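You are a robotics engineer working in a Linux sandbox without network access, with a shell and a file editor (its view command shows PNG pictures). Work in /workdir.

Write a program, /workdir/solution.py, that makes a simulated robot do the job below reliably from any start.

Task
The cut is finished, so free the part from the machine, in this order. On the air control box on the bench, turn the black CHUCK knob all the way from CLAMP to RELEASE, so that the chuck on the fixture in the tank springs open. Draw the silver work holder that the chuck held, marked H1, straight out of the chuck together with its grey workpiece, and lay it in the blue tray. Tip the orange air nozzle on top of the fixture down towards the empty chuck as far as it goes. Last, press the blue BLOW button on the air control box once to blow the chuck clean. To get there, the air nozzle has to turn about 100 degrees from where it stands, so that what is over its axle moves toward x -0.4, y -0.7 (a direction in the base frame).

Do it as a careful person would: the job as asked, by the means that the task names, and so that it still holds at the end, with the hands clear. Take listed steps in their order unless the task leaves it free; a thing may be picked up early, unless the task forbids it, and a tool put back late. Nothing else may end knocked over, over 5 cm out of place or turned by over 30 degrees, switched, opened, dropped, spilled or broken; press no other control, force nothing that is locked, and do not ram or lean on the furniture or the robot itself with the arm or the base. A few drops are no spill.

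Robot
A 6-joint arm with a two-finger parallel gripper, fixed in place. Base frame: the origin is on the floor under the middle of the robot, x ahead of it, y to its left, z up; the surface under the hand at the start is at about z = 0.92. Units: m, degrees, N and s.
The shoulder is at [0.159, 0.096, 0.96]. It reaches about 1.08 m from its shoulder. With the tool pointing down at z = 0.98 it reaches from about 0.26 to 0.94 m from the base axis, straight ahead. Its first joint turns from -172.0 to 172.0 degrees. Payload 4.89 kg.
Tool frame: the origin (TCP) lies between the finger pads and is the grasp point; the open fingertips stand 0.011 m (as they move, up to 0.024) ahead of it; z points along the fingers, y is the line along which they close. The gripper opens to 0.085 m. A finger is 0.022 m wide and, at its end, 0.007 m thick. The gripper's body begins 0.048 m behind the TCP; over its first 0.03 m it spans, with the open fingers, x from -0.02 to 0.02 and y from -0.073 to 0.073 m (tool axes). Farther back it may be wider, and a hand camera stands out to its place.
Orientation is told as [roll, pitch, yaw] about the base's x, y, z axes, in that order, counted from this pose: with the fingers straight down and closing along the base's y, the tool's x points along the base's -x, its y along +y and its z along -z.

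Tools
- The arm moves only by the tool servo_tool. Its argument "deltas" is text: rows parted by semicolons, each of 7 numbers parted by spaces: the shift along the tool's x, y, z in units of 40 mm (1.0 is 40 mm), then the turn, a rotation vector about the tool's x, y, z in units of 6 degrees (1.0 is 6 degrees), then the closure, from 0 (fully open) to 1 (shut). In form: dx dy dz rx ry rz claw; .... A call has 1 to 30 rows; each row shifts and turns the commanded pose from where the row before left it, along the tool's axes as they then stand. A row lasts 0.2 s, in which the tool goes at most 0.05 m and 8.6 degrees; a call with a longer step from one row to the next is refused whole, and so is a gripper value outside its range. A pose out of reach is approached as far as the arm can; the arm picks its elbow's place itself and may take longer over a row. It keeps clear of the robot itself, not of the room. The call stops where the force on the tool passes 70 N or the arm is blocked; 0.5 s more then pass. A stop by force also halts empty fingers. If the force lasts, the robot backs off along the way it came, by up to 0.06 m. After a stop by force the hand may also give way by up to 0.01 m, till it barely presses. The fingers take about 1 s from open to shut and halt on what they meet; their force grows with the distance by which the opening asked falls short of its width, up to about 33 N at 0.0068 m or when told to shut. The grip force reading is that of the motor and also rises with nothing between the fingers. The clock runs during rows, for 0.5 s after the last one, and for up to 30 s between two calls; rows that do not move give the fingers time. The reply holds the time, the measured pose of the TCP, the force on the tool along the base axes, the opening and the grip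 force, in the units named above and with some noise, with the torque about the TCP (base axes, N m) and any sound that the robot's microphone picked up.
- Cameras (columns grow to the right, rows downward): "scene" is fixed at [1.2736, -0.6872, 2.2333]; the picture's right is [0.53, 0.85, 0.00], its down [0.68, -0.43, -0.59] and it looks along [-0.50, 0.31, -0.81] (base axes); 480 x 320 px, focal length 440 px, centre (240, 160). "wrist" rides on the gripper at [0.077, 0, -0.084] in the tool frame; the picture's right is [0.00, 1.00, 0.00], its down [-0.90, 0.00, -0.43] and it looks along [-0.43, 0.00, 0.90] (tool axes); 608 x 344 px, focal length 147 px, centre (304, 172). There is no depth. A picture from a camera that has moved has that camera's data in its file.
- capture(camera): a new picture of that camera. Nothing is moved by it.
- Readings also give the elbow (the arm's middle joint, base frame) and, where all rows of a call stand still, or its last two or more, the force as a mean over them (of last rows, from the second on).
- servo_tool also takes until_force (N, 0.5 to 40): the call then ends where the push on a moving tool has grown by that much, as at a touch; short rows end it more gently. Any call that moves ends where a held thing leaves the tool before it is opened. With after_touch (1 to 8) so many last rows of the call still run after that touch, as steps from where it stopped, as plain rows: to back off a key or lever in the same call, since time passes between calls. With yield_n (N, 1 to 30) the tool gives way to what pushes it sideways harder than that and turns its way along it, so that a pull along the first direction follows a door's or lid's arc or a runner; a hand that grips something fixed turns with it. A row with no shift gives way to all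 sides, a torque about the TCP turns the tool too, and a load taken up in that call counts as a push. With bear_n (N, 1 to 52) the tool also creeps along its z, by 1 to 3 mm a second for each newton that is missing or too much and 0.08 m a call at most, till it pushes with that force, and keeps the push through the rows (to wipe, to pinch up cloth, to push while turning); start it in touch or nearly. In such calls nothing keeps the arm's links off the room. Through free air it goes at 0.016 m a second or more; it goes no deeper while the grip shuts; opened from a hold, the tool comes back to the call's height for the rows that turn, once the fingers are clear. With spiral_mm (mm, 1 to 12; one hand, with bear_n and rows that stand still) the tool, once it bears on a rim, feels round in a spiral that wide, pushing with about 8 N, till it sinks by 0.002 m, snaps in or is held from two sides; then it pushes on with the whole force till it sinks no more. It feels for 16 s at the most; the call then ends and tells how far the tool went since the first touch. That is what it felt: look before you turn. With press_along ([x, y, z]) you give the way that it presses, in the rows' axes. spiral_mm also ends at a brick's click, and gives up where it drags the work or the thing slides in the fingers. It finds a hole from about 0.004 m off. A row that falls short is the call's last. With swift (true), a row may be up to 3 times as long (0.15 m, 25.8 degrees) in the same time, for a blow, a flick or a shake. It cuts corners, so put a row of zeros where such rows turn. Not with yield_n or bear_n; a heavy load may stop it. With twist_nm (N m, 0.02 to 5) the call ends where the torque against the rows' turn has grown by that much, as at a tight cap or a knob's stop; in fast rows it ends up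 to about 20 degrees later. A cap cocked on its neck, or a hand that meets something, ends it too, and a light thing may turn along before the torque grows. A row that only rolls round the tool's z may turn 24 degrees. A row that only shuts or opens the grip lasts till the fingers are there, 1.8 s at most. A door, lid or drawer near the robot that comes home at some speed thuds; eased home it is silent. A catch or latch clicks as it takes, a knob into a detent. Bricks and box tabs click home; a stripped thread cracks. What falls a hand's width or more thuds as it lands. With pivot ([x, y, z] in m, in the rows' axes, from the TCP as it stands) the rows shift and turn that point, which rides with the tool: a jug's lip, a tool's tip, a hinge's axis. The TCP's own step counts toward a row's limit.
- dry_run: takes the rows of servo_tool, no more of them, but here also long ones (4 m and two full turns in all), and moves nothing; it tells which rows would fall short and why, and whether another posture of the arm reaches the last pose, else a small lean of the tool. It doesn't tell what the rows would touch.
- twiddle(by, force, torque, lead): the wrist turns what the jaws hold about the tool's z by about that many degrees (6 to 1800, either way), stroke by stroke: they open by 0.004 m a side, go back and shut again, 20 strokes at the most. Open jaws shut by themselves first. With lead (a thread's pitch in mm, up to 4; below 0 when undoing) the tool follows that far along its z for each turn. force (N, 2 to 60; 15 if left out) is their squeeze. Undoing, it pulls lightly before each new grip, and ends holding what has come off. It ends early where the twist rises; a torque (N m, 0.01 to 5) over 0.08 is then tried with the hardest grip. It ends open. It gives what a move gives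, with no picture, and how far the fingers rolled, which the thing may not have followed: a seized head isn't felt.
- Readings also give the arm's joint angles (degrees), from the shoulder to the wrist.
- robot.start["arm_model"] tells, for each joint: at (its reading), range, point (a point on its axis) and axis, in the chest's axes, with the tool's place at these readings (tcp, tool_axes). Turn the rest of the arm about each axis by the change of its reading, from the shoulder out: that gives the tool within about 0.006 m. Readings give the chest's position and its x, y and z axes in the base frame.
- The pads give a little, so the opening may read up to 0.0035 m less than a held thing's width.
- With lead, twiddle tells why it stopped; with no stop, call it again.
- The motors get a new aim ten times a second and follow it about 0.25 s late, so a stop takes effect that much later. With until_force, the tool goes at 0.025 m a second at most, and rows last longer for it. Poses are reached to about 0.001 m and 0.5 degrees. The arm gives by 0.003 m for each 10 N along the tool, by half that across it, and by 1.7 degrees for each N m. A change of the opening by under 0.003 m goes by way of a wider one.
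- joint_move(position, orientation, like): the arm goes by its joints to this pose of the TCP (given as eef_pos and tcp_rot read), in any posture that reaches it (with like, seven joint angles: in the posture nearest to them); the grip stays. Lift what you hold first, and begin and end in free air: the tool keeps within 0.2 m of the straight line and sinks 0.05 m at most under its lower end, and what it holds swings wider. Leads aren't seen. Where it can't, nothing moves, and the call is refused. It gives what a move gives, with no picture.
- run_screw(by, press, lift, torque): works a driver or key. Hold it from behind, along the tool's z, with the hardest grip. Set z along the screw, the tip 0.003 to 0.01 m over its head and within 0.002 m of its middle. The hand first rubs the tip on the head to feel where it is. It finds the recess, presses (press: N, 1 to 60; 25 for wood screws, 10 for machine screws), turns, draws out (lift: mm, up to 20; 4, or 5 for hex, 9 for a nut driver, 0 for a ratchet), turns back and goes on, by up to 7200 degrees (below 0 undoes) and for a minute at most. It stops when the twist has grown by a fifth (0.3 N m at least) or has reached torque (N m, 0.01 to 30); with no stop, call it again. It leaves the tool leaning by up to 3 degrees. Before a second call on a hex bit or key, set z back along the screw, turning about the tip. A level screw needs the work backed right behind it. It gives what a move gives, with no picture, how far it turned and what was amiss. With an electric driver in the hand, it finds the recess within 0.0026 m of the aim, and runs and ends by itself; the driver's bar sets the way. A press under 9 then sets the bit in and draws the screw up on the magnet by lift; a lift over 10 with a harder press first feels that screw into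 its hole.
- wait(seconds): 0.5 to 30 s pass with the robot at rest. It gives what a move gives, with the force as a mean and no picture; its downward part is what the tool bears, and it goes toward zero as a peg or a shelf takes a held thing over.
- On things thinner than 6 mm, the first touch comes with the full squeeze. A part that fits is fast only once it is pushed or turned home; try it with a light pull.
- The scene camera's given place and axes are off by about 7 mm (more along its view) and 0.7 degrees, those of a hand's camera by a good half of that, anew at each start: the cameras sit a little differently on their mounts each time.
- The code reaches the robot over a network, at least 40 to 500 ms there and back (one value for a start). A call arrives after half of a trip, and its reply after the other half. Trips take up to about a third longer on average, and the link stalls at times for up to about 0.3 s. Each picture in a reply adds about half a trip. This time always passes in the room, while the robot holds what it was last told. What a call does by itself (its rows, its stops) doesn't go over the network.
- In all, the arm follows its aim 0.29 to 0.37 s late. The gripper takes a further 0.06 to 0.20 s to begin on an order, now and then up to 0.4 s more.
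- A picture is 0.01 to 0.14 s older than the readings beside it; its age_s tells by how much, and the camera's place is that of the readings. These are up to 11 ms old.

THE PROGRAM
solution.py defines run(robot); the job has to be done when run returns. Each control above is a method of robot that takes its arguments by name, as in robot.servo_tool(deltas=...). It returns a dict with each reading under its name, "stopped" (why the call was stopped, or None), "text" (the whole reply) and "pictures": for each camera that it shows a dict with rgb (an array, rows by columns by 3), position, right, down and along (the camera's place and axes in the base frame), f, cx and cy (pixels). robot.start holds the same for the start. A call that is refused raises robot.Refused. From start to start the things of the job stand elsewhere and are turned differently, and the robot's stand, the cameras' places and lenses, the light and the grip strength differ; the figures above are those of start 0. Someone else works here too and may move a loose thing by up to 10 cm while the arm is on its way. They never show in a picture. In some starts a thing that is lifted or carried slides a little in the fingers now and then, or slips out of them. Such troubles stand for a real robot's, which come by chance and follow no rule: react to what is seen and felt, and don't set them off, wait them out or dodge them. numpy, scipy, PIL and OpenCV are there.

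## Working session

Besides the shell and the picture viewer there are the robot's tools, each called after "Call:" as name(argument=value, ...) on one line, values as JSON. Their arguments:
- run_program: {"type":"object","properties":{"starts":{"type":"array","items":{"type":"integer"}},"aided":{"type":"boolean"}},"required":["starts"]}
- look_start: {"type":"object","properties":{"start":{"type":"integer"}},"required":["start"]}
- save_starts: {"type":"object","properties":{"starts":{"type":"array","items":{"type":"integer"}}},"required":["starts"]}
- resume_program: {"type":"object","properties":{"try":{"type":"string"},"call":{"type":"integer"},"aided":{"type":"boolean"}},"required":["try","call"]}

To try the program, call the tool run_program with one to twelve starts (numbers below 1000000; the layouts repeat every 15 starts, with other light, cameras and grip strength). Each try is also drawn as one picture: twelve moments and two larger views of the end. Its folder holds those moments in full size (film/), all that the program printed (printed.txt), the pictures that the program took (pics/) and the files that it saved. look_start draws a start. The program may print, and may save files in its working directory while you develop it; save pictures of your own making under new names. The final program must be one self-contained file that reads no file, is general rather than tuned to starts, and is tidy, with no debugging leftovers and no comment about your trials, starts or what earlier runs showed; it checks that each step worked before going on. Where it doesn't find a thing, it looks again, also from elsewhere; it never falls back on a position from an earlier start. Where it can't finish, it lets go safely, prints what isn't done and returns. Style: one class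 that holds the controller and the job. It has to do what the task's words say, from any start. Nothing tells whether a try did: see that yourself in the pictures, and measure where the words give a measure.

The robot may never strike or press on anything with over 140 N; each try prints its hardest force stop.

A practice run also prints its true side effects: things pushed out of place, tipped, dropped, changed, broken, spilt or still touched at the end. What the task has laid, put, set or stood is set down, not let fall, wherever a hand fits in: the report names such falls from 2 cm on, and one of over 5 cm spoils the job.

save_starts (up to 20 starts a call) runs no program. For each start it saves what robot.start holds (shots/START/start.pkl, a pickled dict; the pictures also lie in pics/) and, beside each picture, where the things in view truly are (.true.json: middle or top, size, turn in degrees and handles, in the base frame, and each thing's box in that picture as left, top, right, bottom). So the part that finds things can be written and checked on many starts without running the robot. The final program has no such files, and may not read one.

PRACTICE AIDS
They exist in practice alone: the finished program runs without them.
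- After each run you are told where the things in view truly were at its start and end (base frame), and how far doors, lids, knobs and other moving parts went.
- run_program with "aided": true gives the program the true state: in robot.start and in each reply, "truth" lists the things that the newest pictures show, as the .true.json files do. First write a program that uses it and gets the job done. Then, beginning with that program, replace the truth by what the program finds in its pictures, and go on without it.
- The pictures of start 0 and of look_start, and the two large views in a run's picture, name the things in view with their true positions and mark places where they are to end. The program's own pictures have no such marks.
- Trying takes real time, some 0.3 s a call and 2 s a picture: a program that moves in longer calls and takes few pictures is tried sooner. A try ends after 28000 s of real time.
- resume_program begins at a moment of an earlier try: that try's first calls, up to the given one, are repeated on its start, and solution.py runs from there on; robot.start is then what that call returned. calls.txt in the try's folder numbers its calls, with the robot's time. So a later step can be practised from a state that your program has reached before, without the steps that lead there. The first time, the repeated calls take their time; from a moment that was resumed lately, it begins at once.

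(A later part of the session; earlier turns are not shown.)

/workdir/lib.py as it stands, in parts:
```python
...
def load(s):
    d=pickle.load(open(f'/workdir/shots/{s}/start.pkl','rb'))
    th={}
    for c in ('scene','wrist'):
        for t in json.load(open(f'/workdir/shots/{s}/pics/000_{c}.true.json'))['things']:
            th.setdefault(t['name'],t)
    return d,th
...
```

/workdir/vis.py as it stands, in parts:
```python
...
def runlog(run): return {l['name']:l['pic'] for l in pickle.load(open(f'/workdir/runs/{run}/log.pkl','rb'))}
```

View /workdir/pics/a.png

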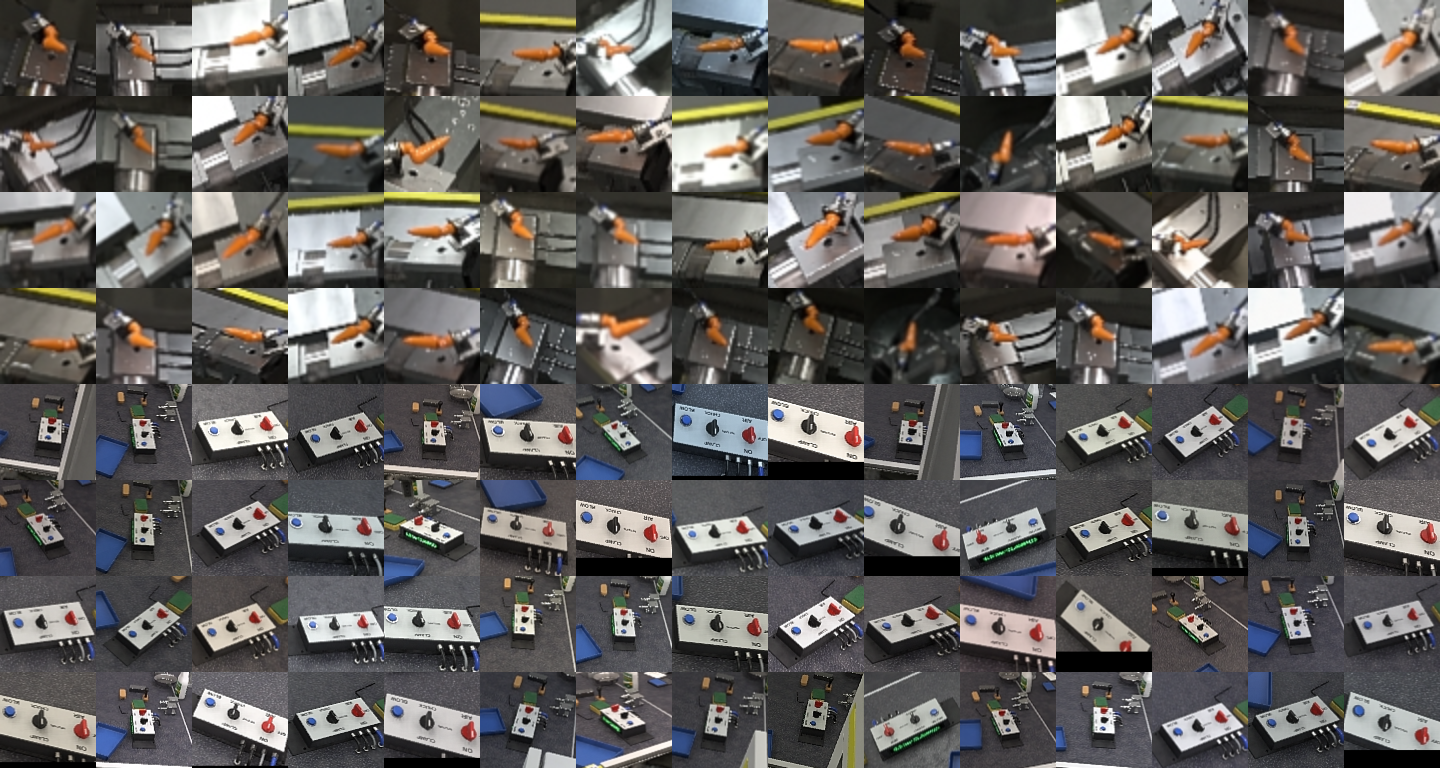

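```bash
cd /workdir; cat > p1.py <<'E'
"""Release the chuck, lay the work holder in the tray, tip the air nozzle and blow.

Lengths are in metres and angles in degrees. A pose is a pair (position, axes).
A frame is an upright pose, [x, y, z, yaw], in the robot's base frame. The
constants give the shapes of the things; where they stand is found in pictures.
"""
import cv2
import numpy as np
from scipy.ndimage import gaussian_filter1d, map_coordinates
from scipy.optimize import least_squares
from scipy.spatial.transform import Rotation

X, Y, Z = np.eye(3)
DOWN = np.diag([-1.0, 1.0, -1.0])
BENCH_Z = 0.92

# Colours: hue, hue tolerance, least saturation, least value.
COLOURS = {
    "red": (2, 10, 0.38, 0.18),
    "orange": (25, 10, 0.52, 0.30),
    "yellow": (58, 10, 0.42, 0.35),
    "blue": (223, 12, 0.28, 0.10),
}

# Control box. Origin: the CHUCK knob's axle on the white plate; x to CLAMP, y to RELEASE.
PLATE_Z = BENCH_Z + 0.05
PLATE = np.array([[-0.049, -0.0924, 0], [0.049, -0.0924, 0],
                  [0.049, 0.1368, 0], [-0.049, 0.1368, 0]])
BUTTON = np.array([-0.008, -0.065, 0.012])
RED_KNOB = np.array([0.001, 0.088, 0.013])
FIN = np.array([[x, y, z] for x in (-0.015, 0.021)
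                for y in (-0.0045, 0.0045) for z in (0.004, 0.027)])

# Machine. Origin: the nozzle's ball joint; the chuck opens to -y, the tank's back is at +x.
NOZZLE_Z = 0.988
NOZZLE_AXIS = np.array([0.7703, 0.2163, -0.5999])
SPOUT = np.array([[-0.0009, -0.0004, -0.0005, 0.0078], [0.0078, -0.0081, 0.0073, 0.0066],
                  [0.0165, -0.0157, 0.0152, 0.0055], [0.0254, -0.0233, 0.0232, 0.0028]])
SOCKET = np.array([[0.0, 0.008, 0.003, 0.005], [0.0, 0.016, 0.005, 0.007]])
CHUCK_MOUTH = np.array([0.0, -0.109, -0.073])
POST_CAP = ([-0.290, 0.128, 0.142], [-0.235, 0.238, 0.142])
FRONT_RAIL = ([-0.248, -0.40, -0.163], [-0.248, 0.05, -0.163])
TALL_THINGS = np.array([
    [[-0.295, 0.090, -1], [-0.200, 0.242, 0.142]],    # yellow post
    [[-0.210, 0.210, -1], [0.660, 0.252, 0.130]],     # wall between tank and bench
    [[-0.210, 0.090, -1], [-0.090, 0.220, 0.040]],    # block behind the post
    [[0.135, -0.750, 0.240], [0.800, -0.070, 0.660]],  # cover of the machine's head
    [[-0.290, -0.950, -1], [0.660, 0.210, -0.115]],   # work table
    [[-0.270, 0.250, -1], [1.000, 2.000, -0.068]],    # bench
])
LOW_THINGS = np.array([
    [[-0.040, -0.040, -1], [0.040, 0.070, 0.030]],    # nozzle and its fitting
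    [[-0.040, -0.250, -1], [0.040, 0.000, -0.035]],   # chuck
    [[-0.270, 0.250, -1], [1.000, 2.000, 0.010]],     # whatever stands on the bench
])

# Work holder with its workpiece. Origin: where they balance; y runs to the spigot.
BALANCE = np.array([0.0, -0.057, 0.0])    # seen from the chuck's mouth
HOLDER_MIDDLE = 0.007
HOLDER_WIDTH = 0.05
HOLDER_SIDES = [([x, a, z], [x, b, z]) for x in (-0.025, 0.025)
                for a, b, z in ((-0.078, -0.010, 0.013), (0.0, 0.038, 0.025))]
DROOP = 7.0                               # the spigot's play in the open chuck

TRAY_SIZE = (0.226, 0.156)
TRAY_RIM_Z = BENCH_Z + 0.028
TRAY_FLOOR_Z = BENCH_Z + 0.003

# Robot: link lengths, and balls (x, y, z, radius in the tool frame) round the hand.
UPPER_ARM, FOREARM, WRIST_SIDE, WRIST_LINK, HAND = 0.425, 0.392, 0.134, 0.1, 0.242
HAND_BALLS = np.array([[0.08, 0, -0.09, 0.035], [0, 0.05, -0.06, 0.028], [0, -0.05, -0.06, 0.028],
                       [0, 0.045, 0, 0.015], [0, -0.045, 0, 0.015], [0, 0, 0.012, 0.015]])
TIP = np.array([0.011, 0.007, 0.024])     # a corner of the shut fingertips
ROOM = 0.03                               # clearance that counts as ample

# What the fingers hide in the wrist picture, open and round the holder (left half).
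OPEN_HAND = [(304, 344), (50, 344), (170, 230), (200, 220), (236, 186), (266, 186),
             (266, 262), (304, 262)]
FULL_HAND = [(304, 344), (60, 344), (200, 222), (236, 214), (248, 186), (240, 70), (304, 70)]


def turn(axis, degrees):
    return Rotation.from_rotvec(np.radians(degrees) * np.asarray(axis)).as_matrix()


def unit(v):
    return v / np.linalg.norm(v, axis=-1, keepdims=True)


def bearing(v):
    return np.degrees(np.arctan2(v[1], v[0]))


def wrap(degrees):
    return (degrees + 180) % 360 - 180


def place(frame, points):
    """Points of a frame, in the base frame."""
    return np.asarray(points, float) @ turn(Z, frame[3]).T + frame[:3]


def hand_axes(heading, lean=0.0, roll=0.0):
    """Tool axes with the fingers leaning from straight down towards a heading."""
    return turn(Z, heading) @ turn(Y, -lean) @ DOWN @ turn(Z, roll)


def chain(balls, count=8):
    """Balls set closely along the line through the given ones."""
    return np.vstack([np.linspace(a, b, count) for a, b in zip(balls, balls[1:])])


class Unloader:
    """The controller and the job. A step that can't be done raises RuntimeError."""

    def __init__(self, robot):
        self.robot = robot
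        self.reading = robot.start
        self.aim = self.pose()
        self.closure = 0.0
        self.shoulder = np.add(robot.start["chest position"], robot.start["arm_model"]["point"][0])
        self.mount = np.zeros(6)    # the wrist camera's shift and turn on its mount
        self.machine = None
        self.box = None
        self.tray = None
        self.held = None            # the holder's pose in the tool frame while it is gripped

    # ------------------------------------------------------------------ motion

    def pose(self):
        axes = Rotation.from_euler("xyz", self.reading["tcp_rot"], degrees=True).as_matrix()
        return np.array(self.reading["eef_pos"]), axes @ DOWN

    def force(self):
        return np.array(self.reading.get("mean force", self.reading["wrist_force"]))

    def follow(self, poses, step=0.03, rest=0, **guard):
        """Go through poses in straight lines. True if the guard ended the move at a touch."""
        rows, (p, axes) = [], self.aim
        for q, goal in poses:
            spin = Rotation.from_matrix(axes.T @ goal).as_rotvec(degrees=True)
            n = int(np.ceil(max(np.linalg.norm(q - p) / step, np.linalg.norm(spin) / 8, 1)))
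            for i in range(n):
                shift = (axes @ turn(spin, i / n)).T @ (q - p) / n
                rows.append([*shift / 0.04, *spin / n / 6, self.closure])
            p, axes = q, goal
        rows += [[0] * 6 + [self.closure]] * rest
        self.aim = p, axes
        for i in range(0, len(rows), 30):
            text = "; ".join(" ".join(f"{v:.5f}" for v in row) for row in rows[i:i + 30])
            self.reading = self.robot.servo_tool(deltas=text, **guard)
            why = self.reading["stopped"]
            if why:
                self.aim = self.pose()
                if guard and "as was asked" in why:
                    return True
                raise RuntimeError(f"a move was stopped: {why}")
        return False

    def move(self, pose, step=0.03):
        """Go straight to a pose through free air and come to rest there."""
        self.aim = self.pose()
        self.follow([pose], step, rest=2)

    def settle(self, pose):
        """As move, and take out what error is left."""
        for _ in range(4):
            self.move(pose, 0.015)
            if np.linalg.norm(self.pose()[0] - pose[0]) < 0.0005:
                break
        self.aim = self.pose()

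    def grip(self, closure):
        self.closure = closure
        self.follow([], rest=3)

    def travel(self, goal):
        """Go to a pose by the simplest route that keeps clear of the machine."""
        start = self.aim = self.pose()
        routes = [self.between(start, goal)]
        for height in (1.23, 1.28):
            for radius in (0.7, 0.6, 0.5, 0.4):
                up, down = (self.gate(pose, height, radius) for pose in (start, goal))
                routes.append(self.between(start, up) + self.between(up, down, swing=True)
                              + self.between(down, goal))
        ends = self.clearance([start, goal], low=True)
        margins = [self.clearance(route, low=True) for route in routes]
        best = int(np.argmax(np.minimum(margins, min(0.05, ends - 0.003))))
        if margins[best] < min(0.0, self.clearance([start], low=True) - 0.003):
            raise RuntimeError("there is no clear way for the arm")
        self.follow(routes[best], step=0.045, rest=2)

    def gate(self, pose, height, radius):
        """An upright pose above the given one, drawn in towards the shoulder."""
        p, axes = pose
        out = (p - self.shoulder) * [1, 1, 0]
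        out *= min(1, radius / np.linalg.norm(out))
        return np.r_[(self.shoulder + out)[:2], height], hand_axes(self.posture(pose)[3])

    def posture(self, pose):
        """A pose as radius, bearing, height, heading (within the wrist's range) and lean."""
        p, axes = pose
        out = p - self.shoulder
        hinge = np.cross(-Z, axes[:, 2])
        sine = np.linalg.norm(hinge)
        lean = hinge * np.degrees(np.arctan2(sine, -axes[2, 2])) / max(sine, 1e-9)
        middle = bearing(out) - 12
        heading = middle + wrap(bearing(-turn(lean, -1) @ axes[:, 0]) - middle)
        return np.r_[np.hypot(*out[:2]), bearing(out), p[2], heading, lean]

    def between(self, start, goal, swing=False):
        """Poses from start to goal, in a line or swinging round the first joint."""
        a, b = self.posture(start), self.posture(goal)
        spin = abs(b[3] - a[3]) + np.linalg.norm(b[4:] - a[4:])
        n = int(np.ceil(max(np.linalg.norm(goal[0] - start[0]) / 0.035, spin / 7.5, 1)))
        poses = []
        for share in np.arange(1, n + 1) / n:
            c, p = a + share * (b - a), start[0] + share * (goal[0] - start[0])
            if swing:
                p[:2] = (self.shoulder + turn(Z, c[1]) @ X * c[0])[:2]
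            poses.append((p, turn(c[4:], 1) @ hand_axes(c[3])))
        return poses

    def clearance(self, poses, low=False):
        """The least room that the arm has at these poses: to the machine and to its own limits."""
        p, axes = (np.array(part) for part in zip(*poses))
        along = axes[:, :, 2]
        wrist = p - HAND * along
        out = wrist - self.shoulder
        pan = np.arctan2(out[:, 1], out[:, 0]) - np.arcsin(
            np.minimum(1, WRIST_SIDE / np.hypot(out[:, 0], out[:, 1])))
        ahead = np.outer(np.cos(pan), X) + np.outer(np.sin(pan), Y)
        side = np.cross(Z, ahead)
        link = unit(np.cross(along, side))
        cuff = wrist - WRIST_LINK * link - WRIST_SIDE * side
        span = np.linalg.norm(cuff - self.shoulder, axis=1)
        bend = (UPPER_ARM ** 2 + span ** 2 - FOREARM ** 2) / (2 * UPPER_ARM * span)
        rise = np.arccos(np.clip(bend, -1, 1)) + np.arctan2(
            (cuff - self.shoulder)[:, 2], ((cuff - self.shoulder) * ahead).sum(1))
        elbow = self.shoulder + UPPER_ARM * (np.cos(rise)[:, None] * ahead
                                             + np.outer(np.sin(rise), Z))
        links = [(self.shoulder + 0.138 * side, elbow + 0.138 * side, 0.055),
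                 (elbow + 0.02 * side, elbow + 0.147 * side, 0.06), (elbow, cuff, 0.045),
                 (cuff - 0.013 * side, cuff + WRIST_SIDE * side, 0.045),
                 (cuff + WRIST_SIDE * side, wrist, 0.045),
                 (wrist - 0.02 * along, p - 0.09 * along, 0.042)]
        balls = [(c, r) for a, b, r in links for c in np.linspace(a, b, 20)]
        hand = list(HAND_BALLS if low else HAND_BALLS[:3])
        if low and self.held:
            hand += [np.r_[self.held[0] + y * self.held[1][:, 1], 0.03] for y in (-0.06, 0, 0.07)]
        balls += [(p + axes @ ball[:3], ball[3]) for ball in hand]
        centres, radii = (np.array(part) for part in zip(*balls))
        centres = ((centres - self.machine[:3]) @ turn(Z, self.machine[3]))[:, :, None]
        things = np.vstack([TALL_THINGS, LOW_THINGS]) if low else TALL_THINGS
        outside = np.maximum(things[:, 0] - centres, centres - things[:, 1])
        gap = np.linalg.norm(np.maximum(outside, 0), axis=-1) + np.minimum(outside.max(-1), 0)
        roll = np.degrees(np.arccos(np.clip(-(link * axes[:, :, 0]).sum(1), -1, 1)))
        skew = np.degrees(np.arcsin(np.abs((along * side).sum(1))))
        spare_turn = min(174 - roll.max(), 75 - skew.max(), 168 - np.degrees(np.abs(pan)).max())
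        spare_reach = UPPER_ARM + FOREARM - span.max()
        return min((gap - radii[:, None, None]).min(), 0.7 * spare_reach, 0.003 * spare_turn)

    def choose(self, options, poses_of, low=False):
        """The first option whose poses leave ample room, else the one that leaves most."""
        margins = [min(ROOM, self.clearance(poses_of(option), low)) for option in options]
        if max(margins) < 0:
            raise RuntimeError("the arm can't get there without touching the machine")
        return options[int(np.argmax(margins))]

    # ----------------------------------------------------------------- cameras

    def view(self, picture, camera):
        """A picture with its colours balanced and the part that the hand hides marked."""
        rgb = picture["rgb"].astype(np.float32) / 255
        sample = rgb[::3, ::3].reshape(-1, 3)
        least, most = sample.min(1), sample.max(1)
        grey = sample[(least > 0.1) & (most < 0.94) & (least > 0.65 * most)]
        if len(grey):
            rgb /= np.median(grey / grey.mean(1, keepdims=True), axis=0)
        hidden = np.zeros(rgb.shape[:2], np.uint8)
        if camera == "wrist":
            cv2.fillPoly(hidden, [np.array(FULL_HAND if self.held else OPEN_HAND)], 1)
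            hidden = hidden | hidden[:, ::-1]
        return dict(picture, rgb=rgb, hsv=cv2.cvtColor(rgb, cv2.COLOR_RGB2HSV),
                    hidden=hidden, camera=camera)

    def look(self, camera="wrist"):
        return self.view(self.robot.capture(camera=camera)["pictures"][camera], camera)

    def look_from(self, poses):
        """A wrist picture from the first of these poses that suits the arm."""
        self.travel(self.choose(poses, lambda pose: [pose], low=True))
        return self.look()

    def camera(self, view):
        axes = np.stack([view["right"], view["down"], view["along"]], axis=1)
        mount = self.mount if view["camera"] == "wrist" else np.zeros(6)
        return view["position"] + axes @ mount[:3], axes @ turn(mount[3:], 1)

    def project(self, view, points):
        origin, axes = self.camera(view)
        seen = (points - origin) @ axes
        centre = [view["cx"] - 0.5, view["cy"] - 0.5]
        return seen[..., :2] / np.maximum(seen[..., 2:], 1e-3) * view["f"] + centre

    def rays(self, view, pixels):
        origin, axes = self.camera(view)
        flat = (np.asarray(pixels) - [view["cx"] - 0.5, view["cy"] - 0.5]) / view["f"]
        return origin, unit(flat @ axes[:, :2].T + axes[:, 2])

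    @staticmethod
    def sample(image, pixels, outside=0.0):
        return map_coordinates(np.asarray(image, np.float32), [pixels[..., 1], pixels[..., 0]],
                               order=1, cval=outside)

    @staticmethod
    def mask(view, colour):
        hue, tolerance, saturation, value = COLOURS[colour]
        h, s, v = cv2.split(view["hsv"])
        return (np.abs(wrap(h - hue)) < tolerance) & (s > saturation) & (v > value)

    def blobs(self, view, colour, height, least, most):
        """Places at a height of a colour's patches whose size lies between least and most."""
        _, _, stats, middles = cv2.connectedComponentsWithStats(np.uint8(self.mask(view, colour)))
        found = []
        for area, middle in zip(stats[1:, cv2.CC_STAT_AREA], middles[1:]):
            origin, ray = self.rays(view, middle)
            if area >= 2 and ray[2] < -0.15:
                distance, slant = (height - origin[2]) / ray[2], ray @ view["along"]
                if least < np.sqrt(area * slant ** 3) * distance / view["f"] < most:
                    found.append(origin + distance * ray)
        return found

    # ----------------------------------------------------------------- finding

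    def spot_machine(self, view):
        """The machine's rough frame: an orange nozzle with the yellow post and rail beside it."""
        yellow = self.mask(view, "yellow") * view["hsv"][..., 2]
        (x0, y0, z), (x1, y1, _) = POST_CAP
        cap = [[x, y, z] for x in np.linspace(x0, x1, 5) for y in np.linspace(y0, y1, 9)]
        rail = np.linspace(*FRONT_RAIL, 40)
        best, best_score = None, 0.45
        for spot in self.blobs(view, "orange", NOZZLE_Z + 0.007, 0.01, 0.04):
            frames = [np.r_[spot - turn(Z, yaw) @ [0.006, -0.002, 0.007], yaw]
                      for yaw in range(-180, 180, 2)]
            seen = [self.sample(yellow, self.project(view, np.array([place(f, part) for f in frames])))
                    for part in (cap, rail)]
            scores = gaussian_filter1d(seen[0].mean(1) + 0.7 * seen[1].mean(1), 1, mode="wrap")
            if scores.max() > best_score:
                best, best_score = frames[int(scores.argmax())], scores.max()
        return best

    def spot_box(self, view):
        """The box's rough frame: a red knob and a blue button on a white plate."""
        light = view["rgb"].min(2)
        border = [[x, y, 0] for x in (-0.03, 0.03) for y in np.linspace(-0.08, 0.12, 12)]
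        best, best_score = None, 0.4
        for red in self.blobs(view, "red", PLATE_Z + RED_KNOB[2], 0.012, 0.05):
            for blue in self.blobs(view, "blue", PLATE_Z + BUTTON[2], 0.007, 0.035):
                error = abs(np.linalg.norm(red - blue) - np.linalg.norm(RED_KNOB - BUTTON))
                yaw = bearing(red - blue) - bearing(RED_KNOB - BUTTON)
                frame = np.r_[(red + blue - turn(Z, yaw) @ (RED_KNOB + BUTTON)) / 2, yaw]
                pixels = self.project(view, place(frame, border))
                score = np.median(self.sample(light, pixels)) - 3 * error
                if error < 0.025 and score > best_score:
                    best, best_score = frame, score
        return best

    def spot_tray(self, view):
        """The tray's frame: the rectangle of its size that best covers a large blue patch."""
        cell, half = 0.002, 150
        blue = self.mask(view, "blue") & (view["hidden"] == 0)
        votes = np.where(blue, 1.0, np.where(view["hidden"], 0.0, -0.5))
        steps = np.arange(-half, half + 1) * cell
        grid = np.stack(np.meshgrid(steps, steps, [0.0]), axis=-1)[:, :, 0]
        size = tuple(int(side / cell) | 1 for side in TRAY_SIZE)
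        best, best_score = None, 0.08
        for spot in self.blobs(view, "blue", TRAY_RIM_Z, 0.04, 0.3):
            if np.linalg.norm(spot - self.shoulder) > 1.15:
                continue
            top = self.sample(votes, self.project(view, spot + grid))
            for yaw in np.arange(-90, 90, 1.5):
                spin = cv2.getRotationMatrix2D((half, half), yaw, 1)
                scores = cv2.blur(cv2.warpAffine(top, spin, top.shape), size,
                                  borderType=cv2.BORDER_CONSTANT)
                if scores.max() > best_score:
                    best_score = scores.max()
                    middle = grid[scores >= 0.997 * best_score].mean(0)
                    best = np.r_[place(np.r_[spot, yaw], middle), yaw]
        return best
E
cat > t1.py <<'E'
import time,types,sys
from lib import load,frame
from p1 import *
np.set_printoptions(precision=1,suppress=True,linewidth=170)
E={}
t0=time.time()
for s in range(80):
    d,th=load(s);o,M,y=frame(th);u=Unloader(types.SimpleNamespace(start=d))
    T=th['finished parts tray']
    tr=dict(machine=np.r_[o+M@[0,.1203,.988],y],box=np.r_[o+M@[.1487,.8643,.97],y],tray=np.r_[T['top'],T['yaw']])
    for c in ('scene','wrist'):
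        v=u.view(d['pictures'][c],c)
        for k in tr:
            f=getattr(u,'spot_'+k)(v)
            if f is None: e=(np.nan,np.nan)
            else: e=(np.hypot(*(f-tr[k])[:2])*1000,abs(wrap(f[3]-tr[k][3])) if k!='tray' else abs(wrap(2*(f[3]-tr[k][3])))/2)
            E.setdefault((c,k),[]).append(e)
for k,e in E.items():
    e=np.array(e);print(k,'miss',np.isnan(e[:,0]).sum(),np.nanpercentile(e[:,0],[50,90,100]),np.nanpercentile(e[:,1],[50,90,100]),[(i,e[i].round().tolist()) for i in range(80) if e[i,0]>45 or e[i,1]>10][:12])
print(time.time()-t0)
E
python3 t1.py
cat > fit3.py <<'E'
import types,pickle
from lib import load,frame
from vis import runlog
from p1 import *
np.set_printoptions(precision=4,suppress=True,linewidth=170)
d,th=load(9);o,M,y=frame(th);u=Unloader(types.SimpleNamespace(start=d));cal=np.load('cal004.npy');u.mount=np.r_[cal[:3],np.degrees(cal[3:6])]
F=np.r_[o+M@[.0002,.1203,.988],y]
D=runlog('004_start9');D.update(runlog('005_start9'));obs=[];V=[]
for n,ang in (('fix3',0),('fix4',0),('fix4b',0),('fix6',0),('fix7',0),('n0',0),('n3',100),('n4',100)):
    v=u.view(D[n],'wrist');m=u.mask(v,'orange');k,lab,st,ce=cv2.connectedComponentsWithStats(np.uint8(m));l=1+st[1:,4].argmax()
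    m=cv2.resize((lab==l).astype(np.float32),None,fx=4,fy=4)>.5
    c=max(cv2.findContours(m.astype(np.uint8),0,1)[0],key=len)[::4,0];c=(c+.5)/4-.5
    a,r=u.rays(v,c);obs.append((M.T@(a-F[:3]),r@M,ang));V.append((v,c,ang))
def model(x):
    sp=np.c_[np.outer([0,.33,.66,1],x[3:6]),x[6:10]];return sp,x[10:18].reshape(2,4)
def balls(x,ang):
    sp,so=model(x);B=chain(sp);B[:,:3]=B[:,:3]@turn(NOZZLE_AXIS,ang).T;B=np.vstack([B,chain(so)]);B[:,:3]+=x[:3];return B
def res(x):
    out=[]
    for a,r,ang in obs:
        B=balls(x,ang);out.append((np.linalg.norm(np.cross((B[:,:3]-a)[None],r[:,None]),axis=2)-B[:,3]).min(1)*1000)
    return np.concatenate(out+[(x-x0)*200])
x0=np.r_[0,0,0,.026,-.023,.024,.008,.007,.006,.003,0,.01,.003,.005,0,.017,.005,.007]
s=least_squares(res,x0,loss='soft_l1',f_scale=.4,x_scale=.001);x=s.x;print(x[:3],*model(x),np.median(abs(s.fun)),sep='\n')
ims=[]
for v,c,ang in V:
    m=c.mean(0).round().astype(int);im=cv2.resize(np.uint8(np.clip(v['rgb'],0,1)*255)[m[1]-35:m[1]+35,m[0]-45:m[0]+45],None,fx=4,fy=4,interpolation=cv2.INTER_CUBIC)
    for q in c: cv2.circle(im,tuple(((q-m+[45,35]+.5)*4).astype(int)),0,(0,255,0))
    for q in u.project(v,place(F,balls(x,ang)[:,:3])): cv2.circle(im,tuple(((q-m+[45,35]+.5)*4).astype(int)),1,(0,0,255))
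    ims.append(im)
cv2.imwrite('pics/a.png',np.vstack([np.hstack(ims[:4]),np.hstack(ims[4:])])[:,:,::-1])
# tray rim
for n in ('t1','t2','t3'):
    v=u.view(D[n],'wrist');k,lab,st,ce=cv2.connectedComponentsWithStats(np.uint8(u.mask(v,'blue')));px=np.argwhere(lab==1+st[1:,4].argmax())[:,::-1];a,r=u.rays(v,px)
    for z in (.94,.945,.95):
        P=(a+r*((z-a[2])/r[:,2:])-th['finished parts tray']['top'])@turn(Z,69);print(n,z,P.min(0)[:2],P.max(0)[:2])
E
python3 fit3.py
```

```text
('scene', 'machine') miss 0 [12.3 20.  28.8] [3. 5. 7.] []
('scene', 'box') miss 0 [15.6 27.6 42.6] [0.6 1.4 2.6] []
('scene', 'tray') miss 0 [18.4 30.7 67.8] [ 2.5  6.  13.5] [(2, [46.0, 14.0]), (73, [68.0, 8.0])]
('wrist', 'machine') miss 17 [ 7.8 21.5 35. ] [1. 4. 7.] []
('wrist', 'box') miss 43 [ 9.8 16.1 19.5] [1.7 3.  6.6] []
('wrist', 'tray') miss 15 [16.5 29.8 50.6] [ 1.5  8.4 90. ] [(3, [46.0, 89.0]), (18, [35.0, 82.0]), (57, [51.0, 90.0]), (58, [43.0, 90.0]), (64, [41.0, 26.0]), (73, [23.0, 78.0])]
14.553905725479126
[-0.0011 -0.0006  0.001 ]
[[ 0.     -0.      0.      0.0085]
 [ 0.0091 -0.0081  0.0078  0.0066]
 [ 0.0181 -0.0162  0.0155  0.0054]
 [ 0.0275 -0.0245  0.0235  0.0018]]
[[ 0.0024  0.0131  0.0034  0.0058]
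 [-0.0036  0.0172  0.0064  0.0057]]
0.7762896938346376
t1 0.94 [-0.1224 -0.0894] [0.0981 0.0898]
t1 0.945 [-0.1216 -0.0877] [0.0945 0.088 ]
t1 0.95 [-0.1208 -0.0859] [0.0909 0.0862]
t2 0.94 [-0.1228 -0.0915] [0.0763 0.0914]
t2 0.945 [-0.1215 -0.0885] [0.0711 0.0883]
t2 0.95 [-0.1201 -0.0855] [0.0659 0.0853]
t3 0.94 [-0.1225 -0.0897] [0.1287 0.0903]
t3 0.945 [-0.1216 -0.0878] [0.1242 0.0883]
t3 0.95 [-0.1207 -0.0859] [0.1196 0.0863]
```

View /workdir/pics/a.png

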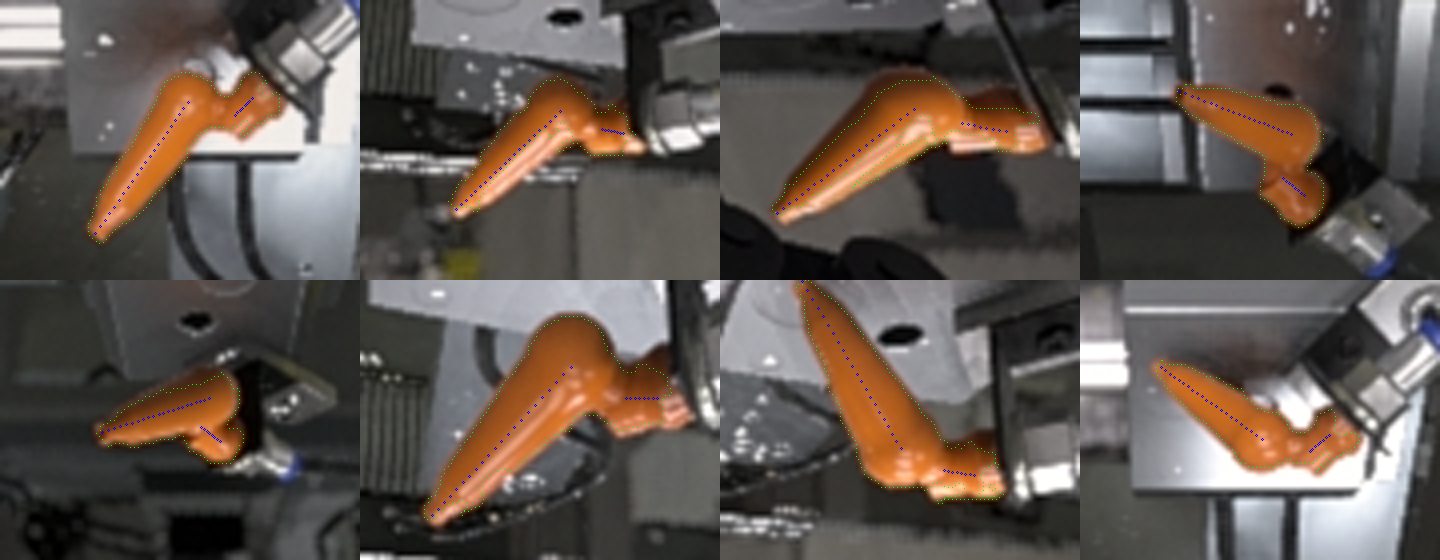

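```bash
cd /workdir; python3 - <<'E'
s=open('p1.py').read()
s=s.replace('''# Colours: hue, hue tolerance, least saturation, least value.''','''# Colours: hue, hue tolerance, least saturation, least chroma.''')
s=s.replace('(2, 10, 0.38, 0.18)','(2, 10, 0.38, 0.10)').replace('(25, 10, 0.52, 0.30)','(23, 13, 0.42, 0.19)').replace('(58, 10, 0.42, 0.35)','(58, 10, 0.42, 0.20)').replace('(223, 12, 0.28, 0.10)','(223, 12, 0.28, 0.07)')
s=s.replace("hue, tolerance, saturation, value = COLOURS","hue, tolerance, saturation, chroma = COLOURS").replace("(v > value)","(s * v > chroma)")
s=s.replace("TRAY_SIZE = (0.226, 0.156)","TRAY_SIZE = (0.24, 0.17)").replace("BENCH_Z + 0.028","BENCH_Z + 0.03")
open('p1.py','w').write(s)
s=open('fit3.py').read()
s=s.replace("x[10:18].reshape(2,4)","x[10:22].reshape(3,4)").replace("0,.01,.003,.005,0,.017,.005,.007]",".002,.008,.002,.004,.003,.013,.003,.006,-.003,.017,.006,.006]")
s=s[:s.index('# tray rim')]
open('fit3.py','w').write(s)
E
python3 fit3.py; python3 t1.py | head -5
```

```text
[-0.0011 -0.0006  0.0016]
[[ 0.     -0.      0.      0.009 ]
 [ 0.0086 -0.0078  0.0075  0.0071]
 [ 0.0173 -0.0156  0.015   0.0058]
 [ 0.0262 -0.0237  0.0227  0.0028]]
[[-0.0005  0.0099  0.0077  0.0041]
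 [ 0.0014  0.0175  0.0027  0.0069]
 [-0.0056  0.017   0.0073  0.005 ]]
0.4860619946041693
('scene', 'machine') miss 0 [12.4 20.1 30.2] [3. 5. 5.] []
('scene', 'box') miss 0 [15.5 27.6 41.8] [0.6 1.4 2.6] []
('scene', 'tray') miss 0 [18.6 30.8 66.3] [ 0.8  2.6 15. ] [(2, [44.0, 15.0]), (73, [66.0, 2.0])]
('wrist', 'machine') miss 16 [ 7.6 23.3 77. ] [2. 4. 7.] [(36, [77.0, 6.0])]
('wrist', 'box') miss 43 [ 9.6 16.1 19.7] [1.8 3.  6.6] []
```

```bash
cd /workdir; python3 - <<'E'
s=open('p1.py').read()
a=s.index('SPOUT =');b=s.index('CHUCK_MOUTH')
s=s[:a]+'''SPOUT = np.array([[-0.0011, -0.0006, 0.0016, 0.0090], [0.0075, -0.0084, 0.0091, 0.0071],
                  [0.0162, -0.0162, 0.0166, 0.0058], [0.0251, -0.0243, 0.0243, 0.0028]])
SOCKET = np.array([[-0.0016, 0.0093, 0.0093, 0.0041], [0.0003, 0.0169, 0.0043, 0.0069],
                   [-0.0067, 0.0164, 0.0089, 0.0050]])
'''+s[b:]
open('p1.py','w').write(s)
E
cat > p2.py <<'E'

    def search(self, spot, name, views):
        """Spot a thing in these views, or else look round for it from high up."""
        places = [None] + [self.shoulder + turn(Z, pan) @ [0.42, 0, 0.34]
                           for pan in (0, 40, 80, 20, -40, -80)]
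        for p in places:
            if p is not None:
                goal = p, hand_axes(bearing(p - self.shoulder))
                start = self.aim = self.pose()
                up = self.gate(start, p[2], 0.6)
                self.follow(self.between(start, up) + self.between(up, goal, swing=True), rest=2)
                views = (self.look(camera) for camera in ("wrist", "scene"))
            for view in views:
                frame = spot(view)
                if frame is not None:
                    return frame
        raise RuntimeError(f"the {name} was not found")

    def adjust(self, frame, height, misses, calibrate, scale):
        """Fit a frame, and the camera's mount if asked, so that its misses (pixels) vanish."""
        def residuals(x):
            if calibrate:
                self.mount = x[5:].copy()
            leeway = [0.004, 1.0] + [0.006] * 3 + [0.6] * 3
            errors = misses(x[:4]) - x[4]
            errors = np.sign(errors) * scale * np.sqrt(np.log1p((errors / scale) ** 2))
            return np.r_[errors, np.r_[x[2] - height, x[4], self.mount] / leeway]

        x = np.r_[frame, 0.0, self.mount if calibrate else []]
        x = least_squares(residuals, x, x_scale="jac", max_nfev=30).x
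        residuals(x)
        return x[:4], np.median(np.abs(misses(x[:4]) - x[4]))

    def nozzle_outline(self, view):
        """Pixels round the orange patch that lies nearest to where the nozzle is expected."""
        _, labels, stats, middles = cv2.connectedComponentsWithStats(
            np.uint8(self.mask(view, "orange")))
        origin, rays = self.rays(view, middles[1:])
        aside = np.linalg.norm(np.cross(self.machine[:3] - origin, rays), axis=1)
        weights = stats[1:, cv2.CC_STAT_AREA] * (aside < 0.07)
        if not (weights > 20).any():
            return np.zeros((0, 2))
        patch = cv2.resize(np.float32(labels == 1 + weights.argmax()), None, fx=4, fy=4) > 0.5
        rings, _ = cv2.findContours(np.uint8(patch), cv2.RETR_EXTERNAL, cv2.CHAIN_APPROX_NONE)
        pixels = (max(rings, key=len)[::5, 0] + 0.5) / 4 - 0.5
        return pixels[self.sample(view["hidden"], pixels, 1) == 0]

    def nozzle_misses(self, view, outline, frame, angle=0.0):
        """How far, in pixels, the outline lies from that of a nozzle tipped by this angle."""
        spout = chain(SPOUT)
        spout[:, :3] = spout[:, :3] @ turn(NOZZLE_AXIS, angle).T
        balls = np.vstack([spout, chain(SOCKET)])
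        origin, rays = self.rays(view, outline)
        aside = np.linalg.norm(np.cross(place(frame, balls[:, :3]) - origin, rays[:, None]), axis=2)
        return (aside - balls[:, 3]).min(1) * view["f"] / np.linalg.norm(frame[:3] - origin)

    def contrast(self, view, lines, frames):
        """For each frame, how sharply the picture changes across these level lines."""
        grey = np.sqrt(view["rgb"].mean(2))
        total = 0.0
        for a, b in lines:
            across = 0.0012 * unit(np.cross(np.subtract(b, a), Z))
            pairs = np.linspace(a, b, 16)[:, None] + [across, -across]
            pixels = self.project(view, np.array([place(frame, pairs) for frame in frames]))
            shown = self.sample(view["hidden"], pixels, 1).max(2) == 0
            change = np.abs(np.diff(self.sample(grey, pixels))[..., 0])
            total = total + (np.sqrt(change) * shown).mean(1)
        return total / len(lines)

    def fit_machine(self, views, calibrate):
        """Place the machine by the nozzle's outline and turn it by the holder's sides."""
        outlines = [(view, self.nozzle_outline(view)) for view in views]
        outlines = [(view, outline) for view, outline in outlines if len(outline) > 20]
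        if len(outlines) < 3:
            return False
        frame, miss = self.adjust(self.machine, NOZZLE_Z, lambda f: np.concatenate(
            [self.nozzle_misses(view, outline, f) for view, outline in outlines]), calibrate, 1.0)
        trials = [np.r_[place(frame, X * shift), frame[3] + yaw]
                  for shift in np.linspace(-0.001, 0.001, 3) for yaw in np.arange(-7, 7, 0.1)]
        holders = [np.r_[place(trial, CHUCK_MOUTH + BALANCE), trial[3]] for trial in trials]
        scores = np.mean([self.contrast(view, HOLDER_SIDES, holders) for view in views], axis=0)
        self.machine = trials[int(scores.argmax())]
        self.dbg('machine', miss, frame[3], scores.max(), np.median(scores))
        return miss < 1.2 and scores.max() > 1.3 * np.median(scores)

    def plate_edge(self, view, a, b, reach):
        """Pixels, within reach of the line from a to b, at which the white plate begins."""
        points = np.linspace(a, b, 42)[1:-1]
        pixels = self.project(view, points)
        across = unit(self.project(view, points + 1e-3 * (b - a)) - pixels)[:, ::-1] * [1, -1]
        scans = pixels[:, None] + across[:, None] * np.arange(-reach, reach, 0.25)[:, None]
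        rise = gaussian_filter1d(self.sample(view["rgb"].min(2), scans), 3, order=1, mode="nearest")
        at = rise.argmax(1)
        good = (self.sample(view["hidden"], scans, 1).max(1) == 0) & (rise.max(1) > 0.012)
        return scans[np.arange(len(at)), at][good & (at > 0) & (at < rise.shape[1] - 1)]

    def fit_box(self, views):
        """Place the box, and calibrate the wrist camera, by the edges of the white plate."""
        def misses(frame):
            corners, errors = place(frame, PLATE), []
            for view, i, pixels in edges:
                origin, axes = self.camera(view)
                line = np.cross(corners[i - 1] - origin, corners[i] - origin) @ axes
                flat = pixels - [view["cx"] - 0.5, view["cy"] - 0.5]
                errors.append((flat @ line[:2] + view["f"] * line[2]) / np.hypot(*line[:2]))
            return np.concatenate(errors)

        for reach in (10, 6, 3, 3):
            corners = place(self.box, PLATE)
            edges = [(view, i, self.plate_edge(view, corners[i - 1], corners[i], reach))
                     for view in views for i in range(4)]
            if sum(len(pixels) for _, _, pixels in edges) < 50 * len(views):
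                return False
            self.box, miss = self.adjust(self.box, PLATE_Z, misses, len(views) > 2, reach / 8)
        self.dbg('box', miss, [len(e[2]) for e in edges])
        return miss < 0.4

    def knob_angle(self, view):
        """How far the knob stands from CLAMP towards RELEASE, by its dark shape on the plate."""
        ring = np.array([turn(Z, a) @ X for a in range(0, 360, 15)])
        skirt = np.vstack([0.015 * ring, 0.015 * ring + 0.004 * Z])
        around = self.project(view, place(self.box, np.vstack([0.023 * ring + z * Z for z in (0, 0.028)])))
        corner, zoom = around.min(0), 120 / np.ptp(around, axis=0).max()
        pixels = corner + np.mgrid[:120, :120][::-1].transpose(1, 2, 0) / zoom
        light = self.sample(view["rgb"].min(2), pixels)

        def shape(*parts):
            image = np.zeros((120, 120), np.uint8)
            for part in parts:
                outline = (self.project(view, place(self.box, part)) - corner) * zoom
                cv2.fillConvexPoly(image, cv2.convexHull(np.int32(outline.round())), 1)
            return image > 0

        angles = np.arange(-20, 111)
        shapes = np.array([shape(skirt, FIN @ turn(Z, angle).T) for angle in angles])
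        swept = shapes.any(0) & (self.sample(view["hidden"], pixels, 1) == 0)
        dark = np.clip(0.65 * np.percentile(light, 70) - light, -0.15, 0.15) * swept
        return angles[(shapes * dark).sum((1, 2)).argmax()]

    def nozzle_angle(self, view):
        """How far the nozzle is tipped."""
        outline = self.nozzle_outline(view)
        if len(outline) < 20:
            raise RuntimeError("the nozzle can't be seen")
        angles = np.arange(-10, 116)
        misses = [np.abs(self.nozzle_misses(view, outline, self.machine, a)) for a in angles]
        return angles[np.minimum(misses, 4).mean(1).argmin()]

    def over_machine(self, x, y, z, heading):
        return [(place(self.machine, [x, y, z]), hand_axes(self.machine[3] - 45, lean, -45 - heading))
                for lean in (0, 10, 20)]

    def leans(self, least):
        """Headings and leans with which the hand may work on the box, the most upright first."""
        return [(self.box[3] + heading, lean)
                for lean in range(least, 51, 5) for heading in (10, 0, 20, 30)]

    def over_box(self, x, z, roll, least=0):
        return [(place(self.box, [x, 0, z]), hand_axes(heading, lean, roll))
                for heading, lean in self.leans(least)]

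    def survey(self):
        """Find the fixture and the box, roughly from afar and then exactly from close by."""
        start = [self.view(self.robot.start["pictures"][c], c) for c in ("scene", "wrist")]
        for views in (start, []):
            self.machine = self.search(self.spot_machine, "fixture", views)
            fixture = [self.look_from(self.over_machine(*spot)) for spot in (
                (-0.02, -0.05, 0.14, 0), (0, -0.04, 0.08, -80), (0, 0.02, 0.08, 90), (0, -0.06, 0.08, 90))]
            if self.fit_machine(fixture, calibrate=True):
                break
        else:
            raise RuntimeError("the fixture could not be measured")
        for views in (start, []):
            self.box = self.search(self.spot_box, "control box", views)
            close = [self.look_from(self.over_box(-0.13, 0.12, 0))]
            seen = self.spot_box(close[0])
            self.box = self.box if seen is None else seen
            self.fit_box(close)
            close += [self.look_from(self.over_box(*spot)) for spot in (
                (-0.02, 0.11, -95), (-0.02, 0.09, 0, 30), (-0.02, 0.11, 95))]
            if self.fit_box(close) and self.fit_machine(fixture, calibrate=False):
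                break
        else:
            raise RuntimeError("the control box could not be measured")
        self.dbg('knob', [self.knob_angle(v) for v in close])
E
cat > dbg.py <<'E'


import pickle, time, traceback
np.set_printoptions(precision=4, suppress=True, linewidth=200)
class Dev(Unloader):
    log = []
    def dbg(self, *a): print('   ', *[np.round(x, 4) if isinstance(x, (float, np.floating)) else x for x in a])
    def look(self, camera="wrist"):
        pic = self.robot.capture(camera=camera)["pictures"][camera]
        self.log.append(dict(name=str(len(self.log)), pic=pic, camera=camera, held=self.held, mount=self.mount, box=self.box, machine=self.machine, tray=self.tray, pose=self.pose()))
        print('    pic', len(self.log) - 1)
        return self.view(pic, camera)
    def follow(self, poses, step=0.03, rest=0, **guard):
        goal = poses[-1] if poses else self.aim
        cl = self.clearance(poses) if poses and self.machine is not None else 0
        try: return super().follow(poses, step, rest, **guard)
        finally:
            r = self.reading; p, R = self.pose()
            fr = np.zeros(4) if self.machine is None else self.box if self.box is not None and np.linalg.norm(p - self.box[:3]) < .2 else self.machine
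            f = lambda v, k=1, n=1: np.round(turn(Z, -fr[3]) @ np.array(v) * k, n).tolist()
            extra = [l[:110] for l in r['text'].split('\n') if l.split(':')[0] not in ('t','eef_pos','tcp_rot','wrist_force','wrist_torque','width','grip_force','joint angles','elbow','chest position','chest axes','mean force',"joints allow a turn about the tool's z of")]
            print(r['t'], f(p - fr[:3], 1000), 'e', f(p - goal[0], 1000), '%.1f' % np.degrees(Rotation.from_matrix(R @ goal[1].T).magnitude()), 'lean %d' % round(np.degrees(np.arccos(-goal[1][2, 2].clip(-1, 1)))), 'cl %d' % (cl * 1000), 'F', f(self.force()), 'w', r['width'], r['grip_force'], *extra)
E
cat > exp.py <<'E'
def run(robot):
    u = Dev(robot)
    try:
        u.survey()
        print('FIT', u.machine, u.box, u.mount)
        def pose(a, R, r=.0115, up=0): return place(u.box, turn(Z, a) @ [-r, .0045, .022 + up]) - R @ (TIP * [-1, -1, 1]), R
        h = u.choose(u.leans(30), lambda h: [pose(a, hand_axes(*h)) for a in (-20, 45, 100)]); R = hand_axes(*h); print(h[0] - u.box[3], h[1])
        u.travel(pose(-20, R, up=.06)); u.grip(1)
        p0 = pose(0, R)[0] + turn(Z, u.box[3]) @ [0, .005, 0]
        u.settle((p0, R)); u.look()
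        for a in range(0, 125, 10):
            u.follow([pose(a, R)], rest=2)
            if a in (40, 90): u.look()
            if np.linalg.norm(u.force()) > 45: break
        u.look(); u.look('scene')
        u.move((u.pose()[0] - R[:, 2] * .02, R)); u.move((u.pose()[0] + Z * .05, R)); u.grip(0)
        print(u.knob_angle(u.look()))
        print(u.knob_angle(u.look_from(u.over_box(-.02, .11, 95))))
        def bp(R, up): return place(u.box, BUTTON + [-.002, 0, up]) - R @ (TIP * [1, 0, 1]), R
        h = u.choose(u.leans(20), lambda h: [bp(hand_axes(*h), z) for z in (-.005, .07)]); R = hand_axes(*h); print(h[0] - u.box[3], h[1])
        u.travel(bp(R, .07)); u.grip(1); u.settle(bp(R, .004))
        for z in range(1, -11, -1):
            u.follow([bp(R, z * .001)], rest=2)
        u.look()
        u.follow([bp(R, .05)], rest=2); u.look()
    finally:
        pickle.dump(u.log, open('log.pkl', 'wb'))
E
cat p1.py p2.py dbg.py exp.py > solution.py
```

```text
(no output)
```

Call:
run_program(starts=[13], aided=true)

```text
start 13: the program ran to its end; ended at 113 s after 69 calls; force stops 0; side effects: none; picture: runs/009_start13/film.png
truly, at the start (base frame, m): chuck valve middle [0.806, 0.671, 0.982], turned to 90.0 degrees (shut 0.0, open 90.0); work holder middle [0.656, -0.193, 0.915], turned -146.0 degrees; finished parts tray top [0.559, 0.404, 0.923], turned 99.0 degrees; air nozzle middle [0.663, -0.079, 0.994], turned to 0.0 degrees (shut 0.0, open 100.0); blow button middle [0.797, 0.606, 0.977], slid to -0.0 (shut 0.0, open 0.005)
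truly, at the end (base frame, m): chuck valve middle [0.806, 0.672, 0.982], turned to 40.9 degrees (shut 0.0, open 90.0); work holder middle [0.656, -0.196, 0.913], turned -92.0 degrees; finished parts tray top [0.559, 0.404, 0.923], turned 99.0 degrees; air nozzle middle [0.663, -0.079, 0.994], turned to 0.0 degrees (shut 0.0, open 100.0); blow button middle [0.797, 0.606, 0.977], slid to -0.0 (shut 0.0, open 0.005); air supply valve middle [0.806, 0.759, 0.982], turned to 90.0 degrees (shut 0.0, open 90.0); hex key middle [0.71, 0.89, 0.922], turned -80.0 degrees; sponge middle [0.8, 0.91, 0.936]; finished parts tray middle [0.559, 0.404, 0.935], turned 99.0 degrees; work holder middle [0.956, 0.87, 0.945], turned 0.0 degrees; work holder middle [0.976, 0.95, 0.945], turned 0.0 degrees; rubber stamp middle [0.85, 1.02, 0.959], turned -90.0 degrees
truly, parts that move: chuck valve turns from 0 (shut) to 90 (open) degrees: 90 at the start, 40.9 to 90 on the way, 40.9 at the end; air nozzle turns from 0 (shut) to 100 (open) degrees: 0 at the start, 0 to 0 on the way, 0 at the end; blow button slides from 0 (shut) to 5 (open) mm: -0 at the start, -0 to 5 on the way, -0 at the end; chuck turns from 0 (shut) to 360 (open) degrees: -0 at the start, -0 to -0 on the way, -0 at the end; clamp screw turns from 0 (shut) to 180 (open) degrees: 0 at the start, 0 to 0 on the way, 0 at the end; air supply valve turns from 0 (shut) to 90 (open) degrees: 90 at the start, 90 to 90 on the way, 90 at the end
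.1] 1.1 lean 40 cl 33 F [-23.5, 11.3, -1.2] w 0.0 28.7
71.1 [-36.0, -6.0, 34.6] e [-10.9, 7.9, 1.2] 1.1 lean 40 cl 32 F [-31.5, 8.7, -1.8] w 0.0 28.7
72.4 [-36.0, -6.2, 34.7] e [-13.1, 7.6, 1.3] 1.2 lean 40 cl 30 F [-38.2, 7.9, -2.9] w 0.0 29.4
    pic 11
    pic 12
74.0 [-32.2, -18.9, 49.4] e [16.0, -8.3, -0.6] 1.3 lean 40 cl 44 F [-2.0, 2.5, -2.0] w 0.0 28.5
75.6 [-34.3, -18.9, 99.1] e [-2.1, 0.0, -0.3] 0.1 lean 40 cl 32 F [0.1, 0.1, 0.0] w 0.0 28.4
77.9 [-34.3, -18.9, 99.1] e [-2.1, 0.0, -0.3] 0.1 lean 40 cl 0 F [-0.1, 0.0, 0.2] w 0.0852 0.0
    pic 13
43
81.9 [-18.7, 0.1, 111.3] e [1.3, 0.1, 1.3] 0.1 lean 45 cl 31 F [0.1, 0.2, -0.1] w 0.0852 0.0
    pic 14
68
20.0 35
85.9 [-13.7, -66.4, 107.3] e [0.7, 0.2, -0.7] 0.2 lean 35 cl 31 F [-0.3, -0.0, -0.1] w 0.0852 0.1
88.4 [-13.8, -66.4, 107.4] e [0.6, 0.2, -0.6] 0.3 lean 35 cl 0 F [-0.1, -0.1, 0.0] w 0.0 28.4
90.5 [-14.7, -67.0, 42.2] e [-0.3, -0.4, 0.2] 0.3 lean 35 cl 39 F [-0.1, -0.1, -0.3] w 0.0 28.7
91.9 [-15.1, -66.3, 42.1] e [-0.7, 0.3, 0.1] 0.2 lean 35 cl 39 F [-0.1, 0.1, -0.2] w 0.0 28.8
93.2 [-13.7, -66.6, 42.1] e [0.7, -0.0, 0.1] 0.2 lean 35 cl 39 F [-0.0, -0.1, -0.1] w 0.0 28.4
94.5 [-14.7, -67.1, 42.0] e [-0.3, -0.5, -0.0] 0.5 lean 35 cl 39 F [-0.2, -0.0, 0.1] w 0.0 28.6
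95.9 [-14.8, -66.9, 38.9] e [-0.4, -0.3, -0.1] 0.3 lean 35 cl 39 F [0.2, -0.1, -0.2] w 0.0 29.3
97.2 [-14.6, -66.9, 38.3] e [-0.2, -0.3, 0.3] 0.3 lean 35 cl 38 F [0.3, 0.2, 0.4] w 0.0 25.9
98.5 [-15.3, -66.1, 36.8] e [-0.9, 0.5, -0.2] 0.3 lean 35 cl 38 F [0.2, 0.4, 1.0] w 0.0 25.6
99.9 [-15.2, -66.3, 36.3] e [-0.8, 0.3, 0.3] 0.3 lean 35 cl 38 F [0.3, 0.4, 1.4] w 0.0 26.0
101.2 [-15.2, -66.3, 35.8] e [-0.8, 0.3, 0.8] 0.3 lean 35 cl 38 F [0.3, 0.3, 1.9] w 0.0 25.6
102.7 [-15.0, -66.2, 34.5] e [-0.6, 0.4, 0.5] 0.3 lean 35 cl 38 F [0.6, 0.6, 1.9] w 0.0 26.1 heard: click
104.0 [-15.2, -66.3, 33.3] e [-0.8, 0.3, 0.3] 0.3 lean 35 cl 38 F [0.7, 0.8, 2.7] w 0.0 25.7
105.3 [-15.2, -66.3, 33.3] e [-0.8, 0.3, 1.3] 0.3 lean 35 cl 37 F [0.7, 0.7, 3.0] w 0.0 26.4
106.7 [-15.2, -66.3, 33.0] e [-0.8, 0.3, 2.0] 0.4 lean 35 cl 37 F [0.8, 0.8, 3.9] w 0.0 26.4
108.0 [-15.3, -66.3, 32.9] e [-0.9, 0.3, 2.9] 0.5 lean 35 cl 37 F [0.9, 0.5, 5.7] w 0.0 26.1
109.3 [-15.2, -66.4, 32.9] e [-0.8, 0.2, 3.9] 0.5 lean 35 cl 37 F [0.2, 2.2, 7.0] w 0.0 26.3
110.6 [-15.2, -66.4, 32.8] e [-0.8, 0.2, 4.8] 0.5 lean 35 cl 37 F [0.1, 2.2, 8.5] w 0.0 25.8
    pic 15
112.3 [-16.0, -67.2, 88.5] e [-1.6, -0.6, 0.5] 0.2 lean 35 cl 37 F [0.1, 0.0, 0.3] w 0.0 29.0
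    pic 16
```

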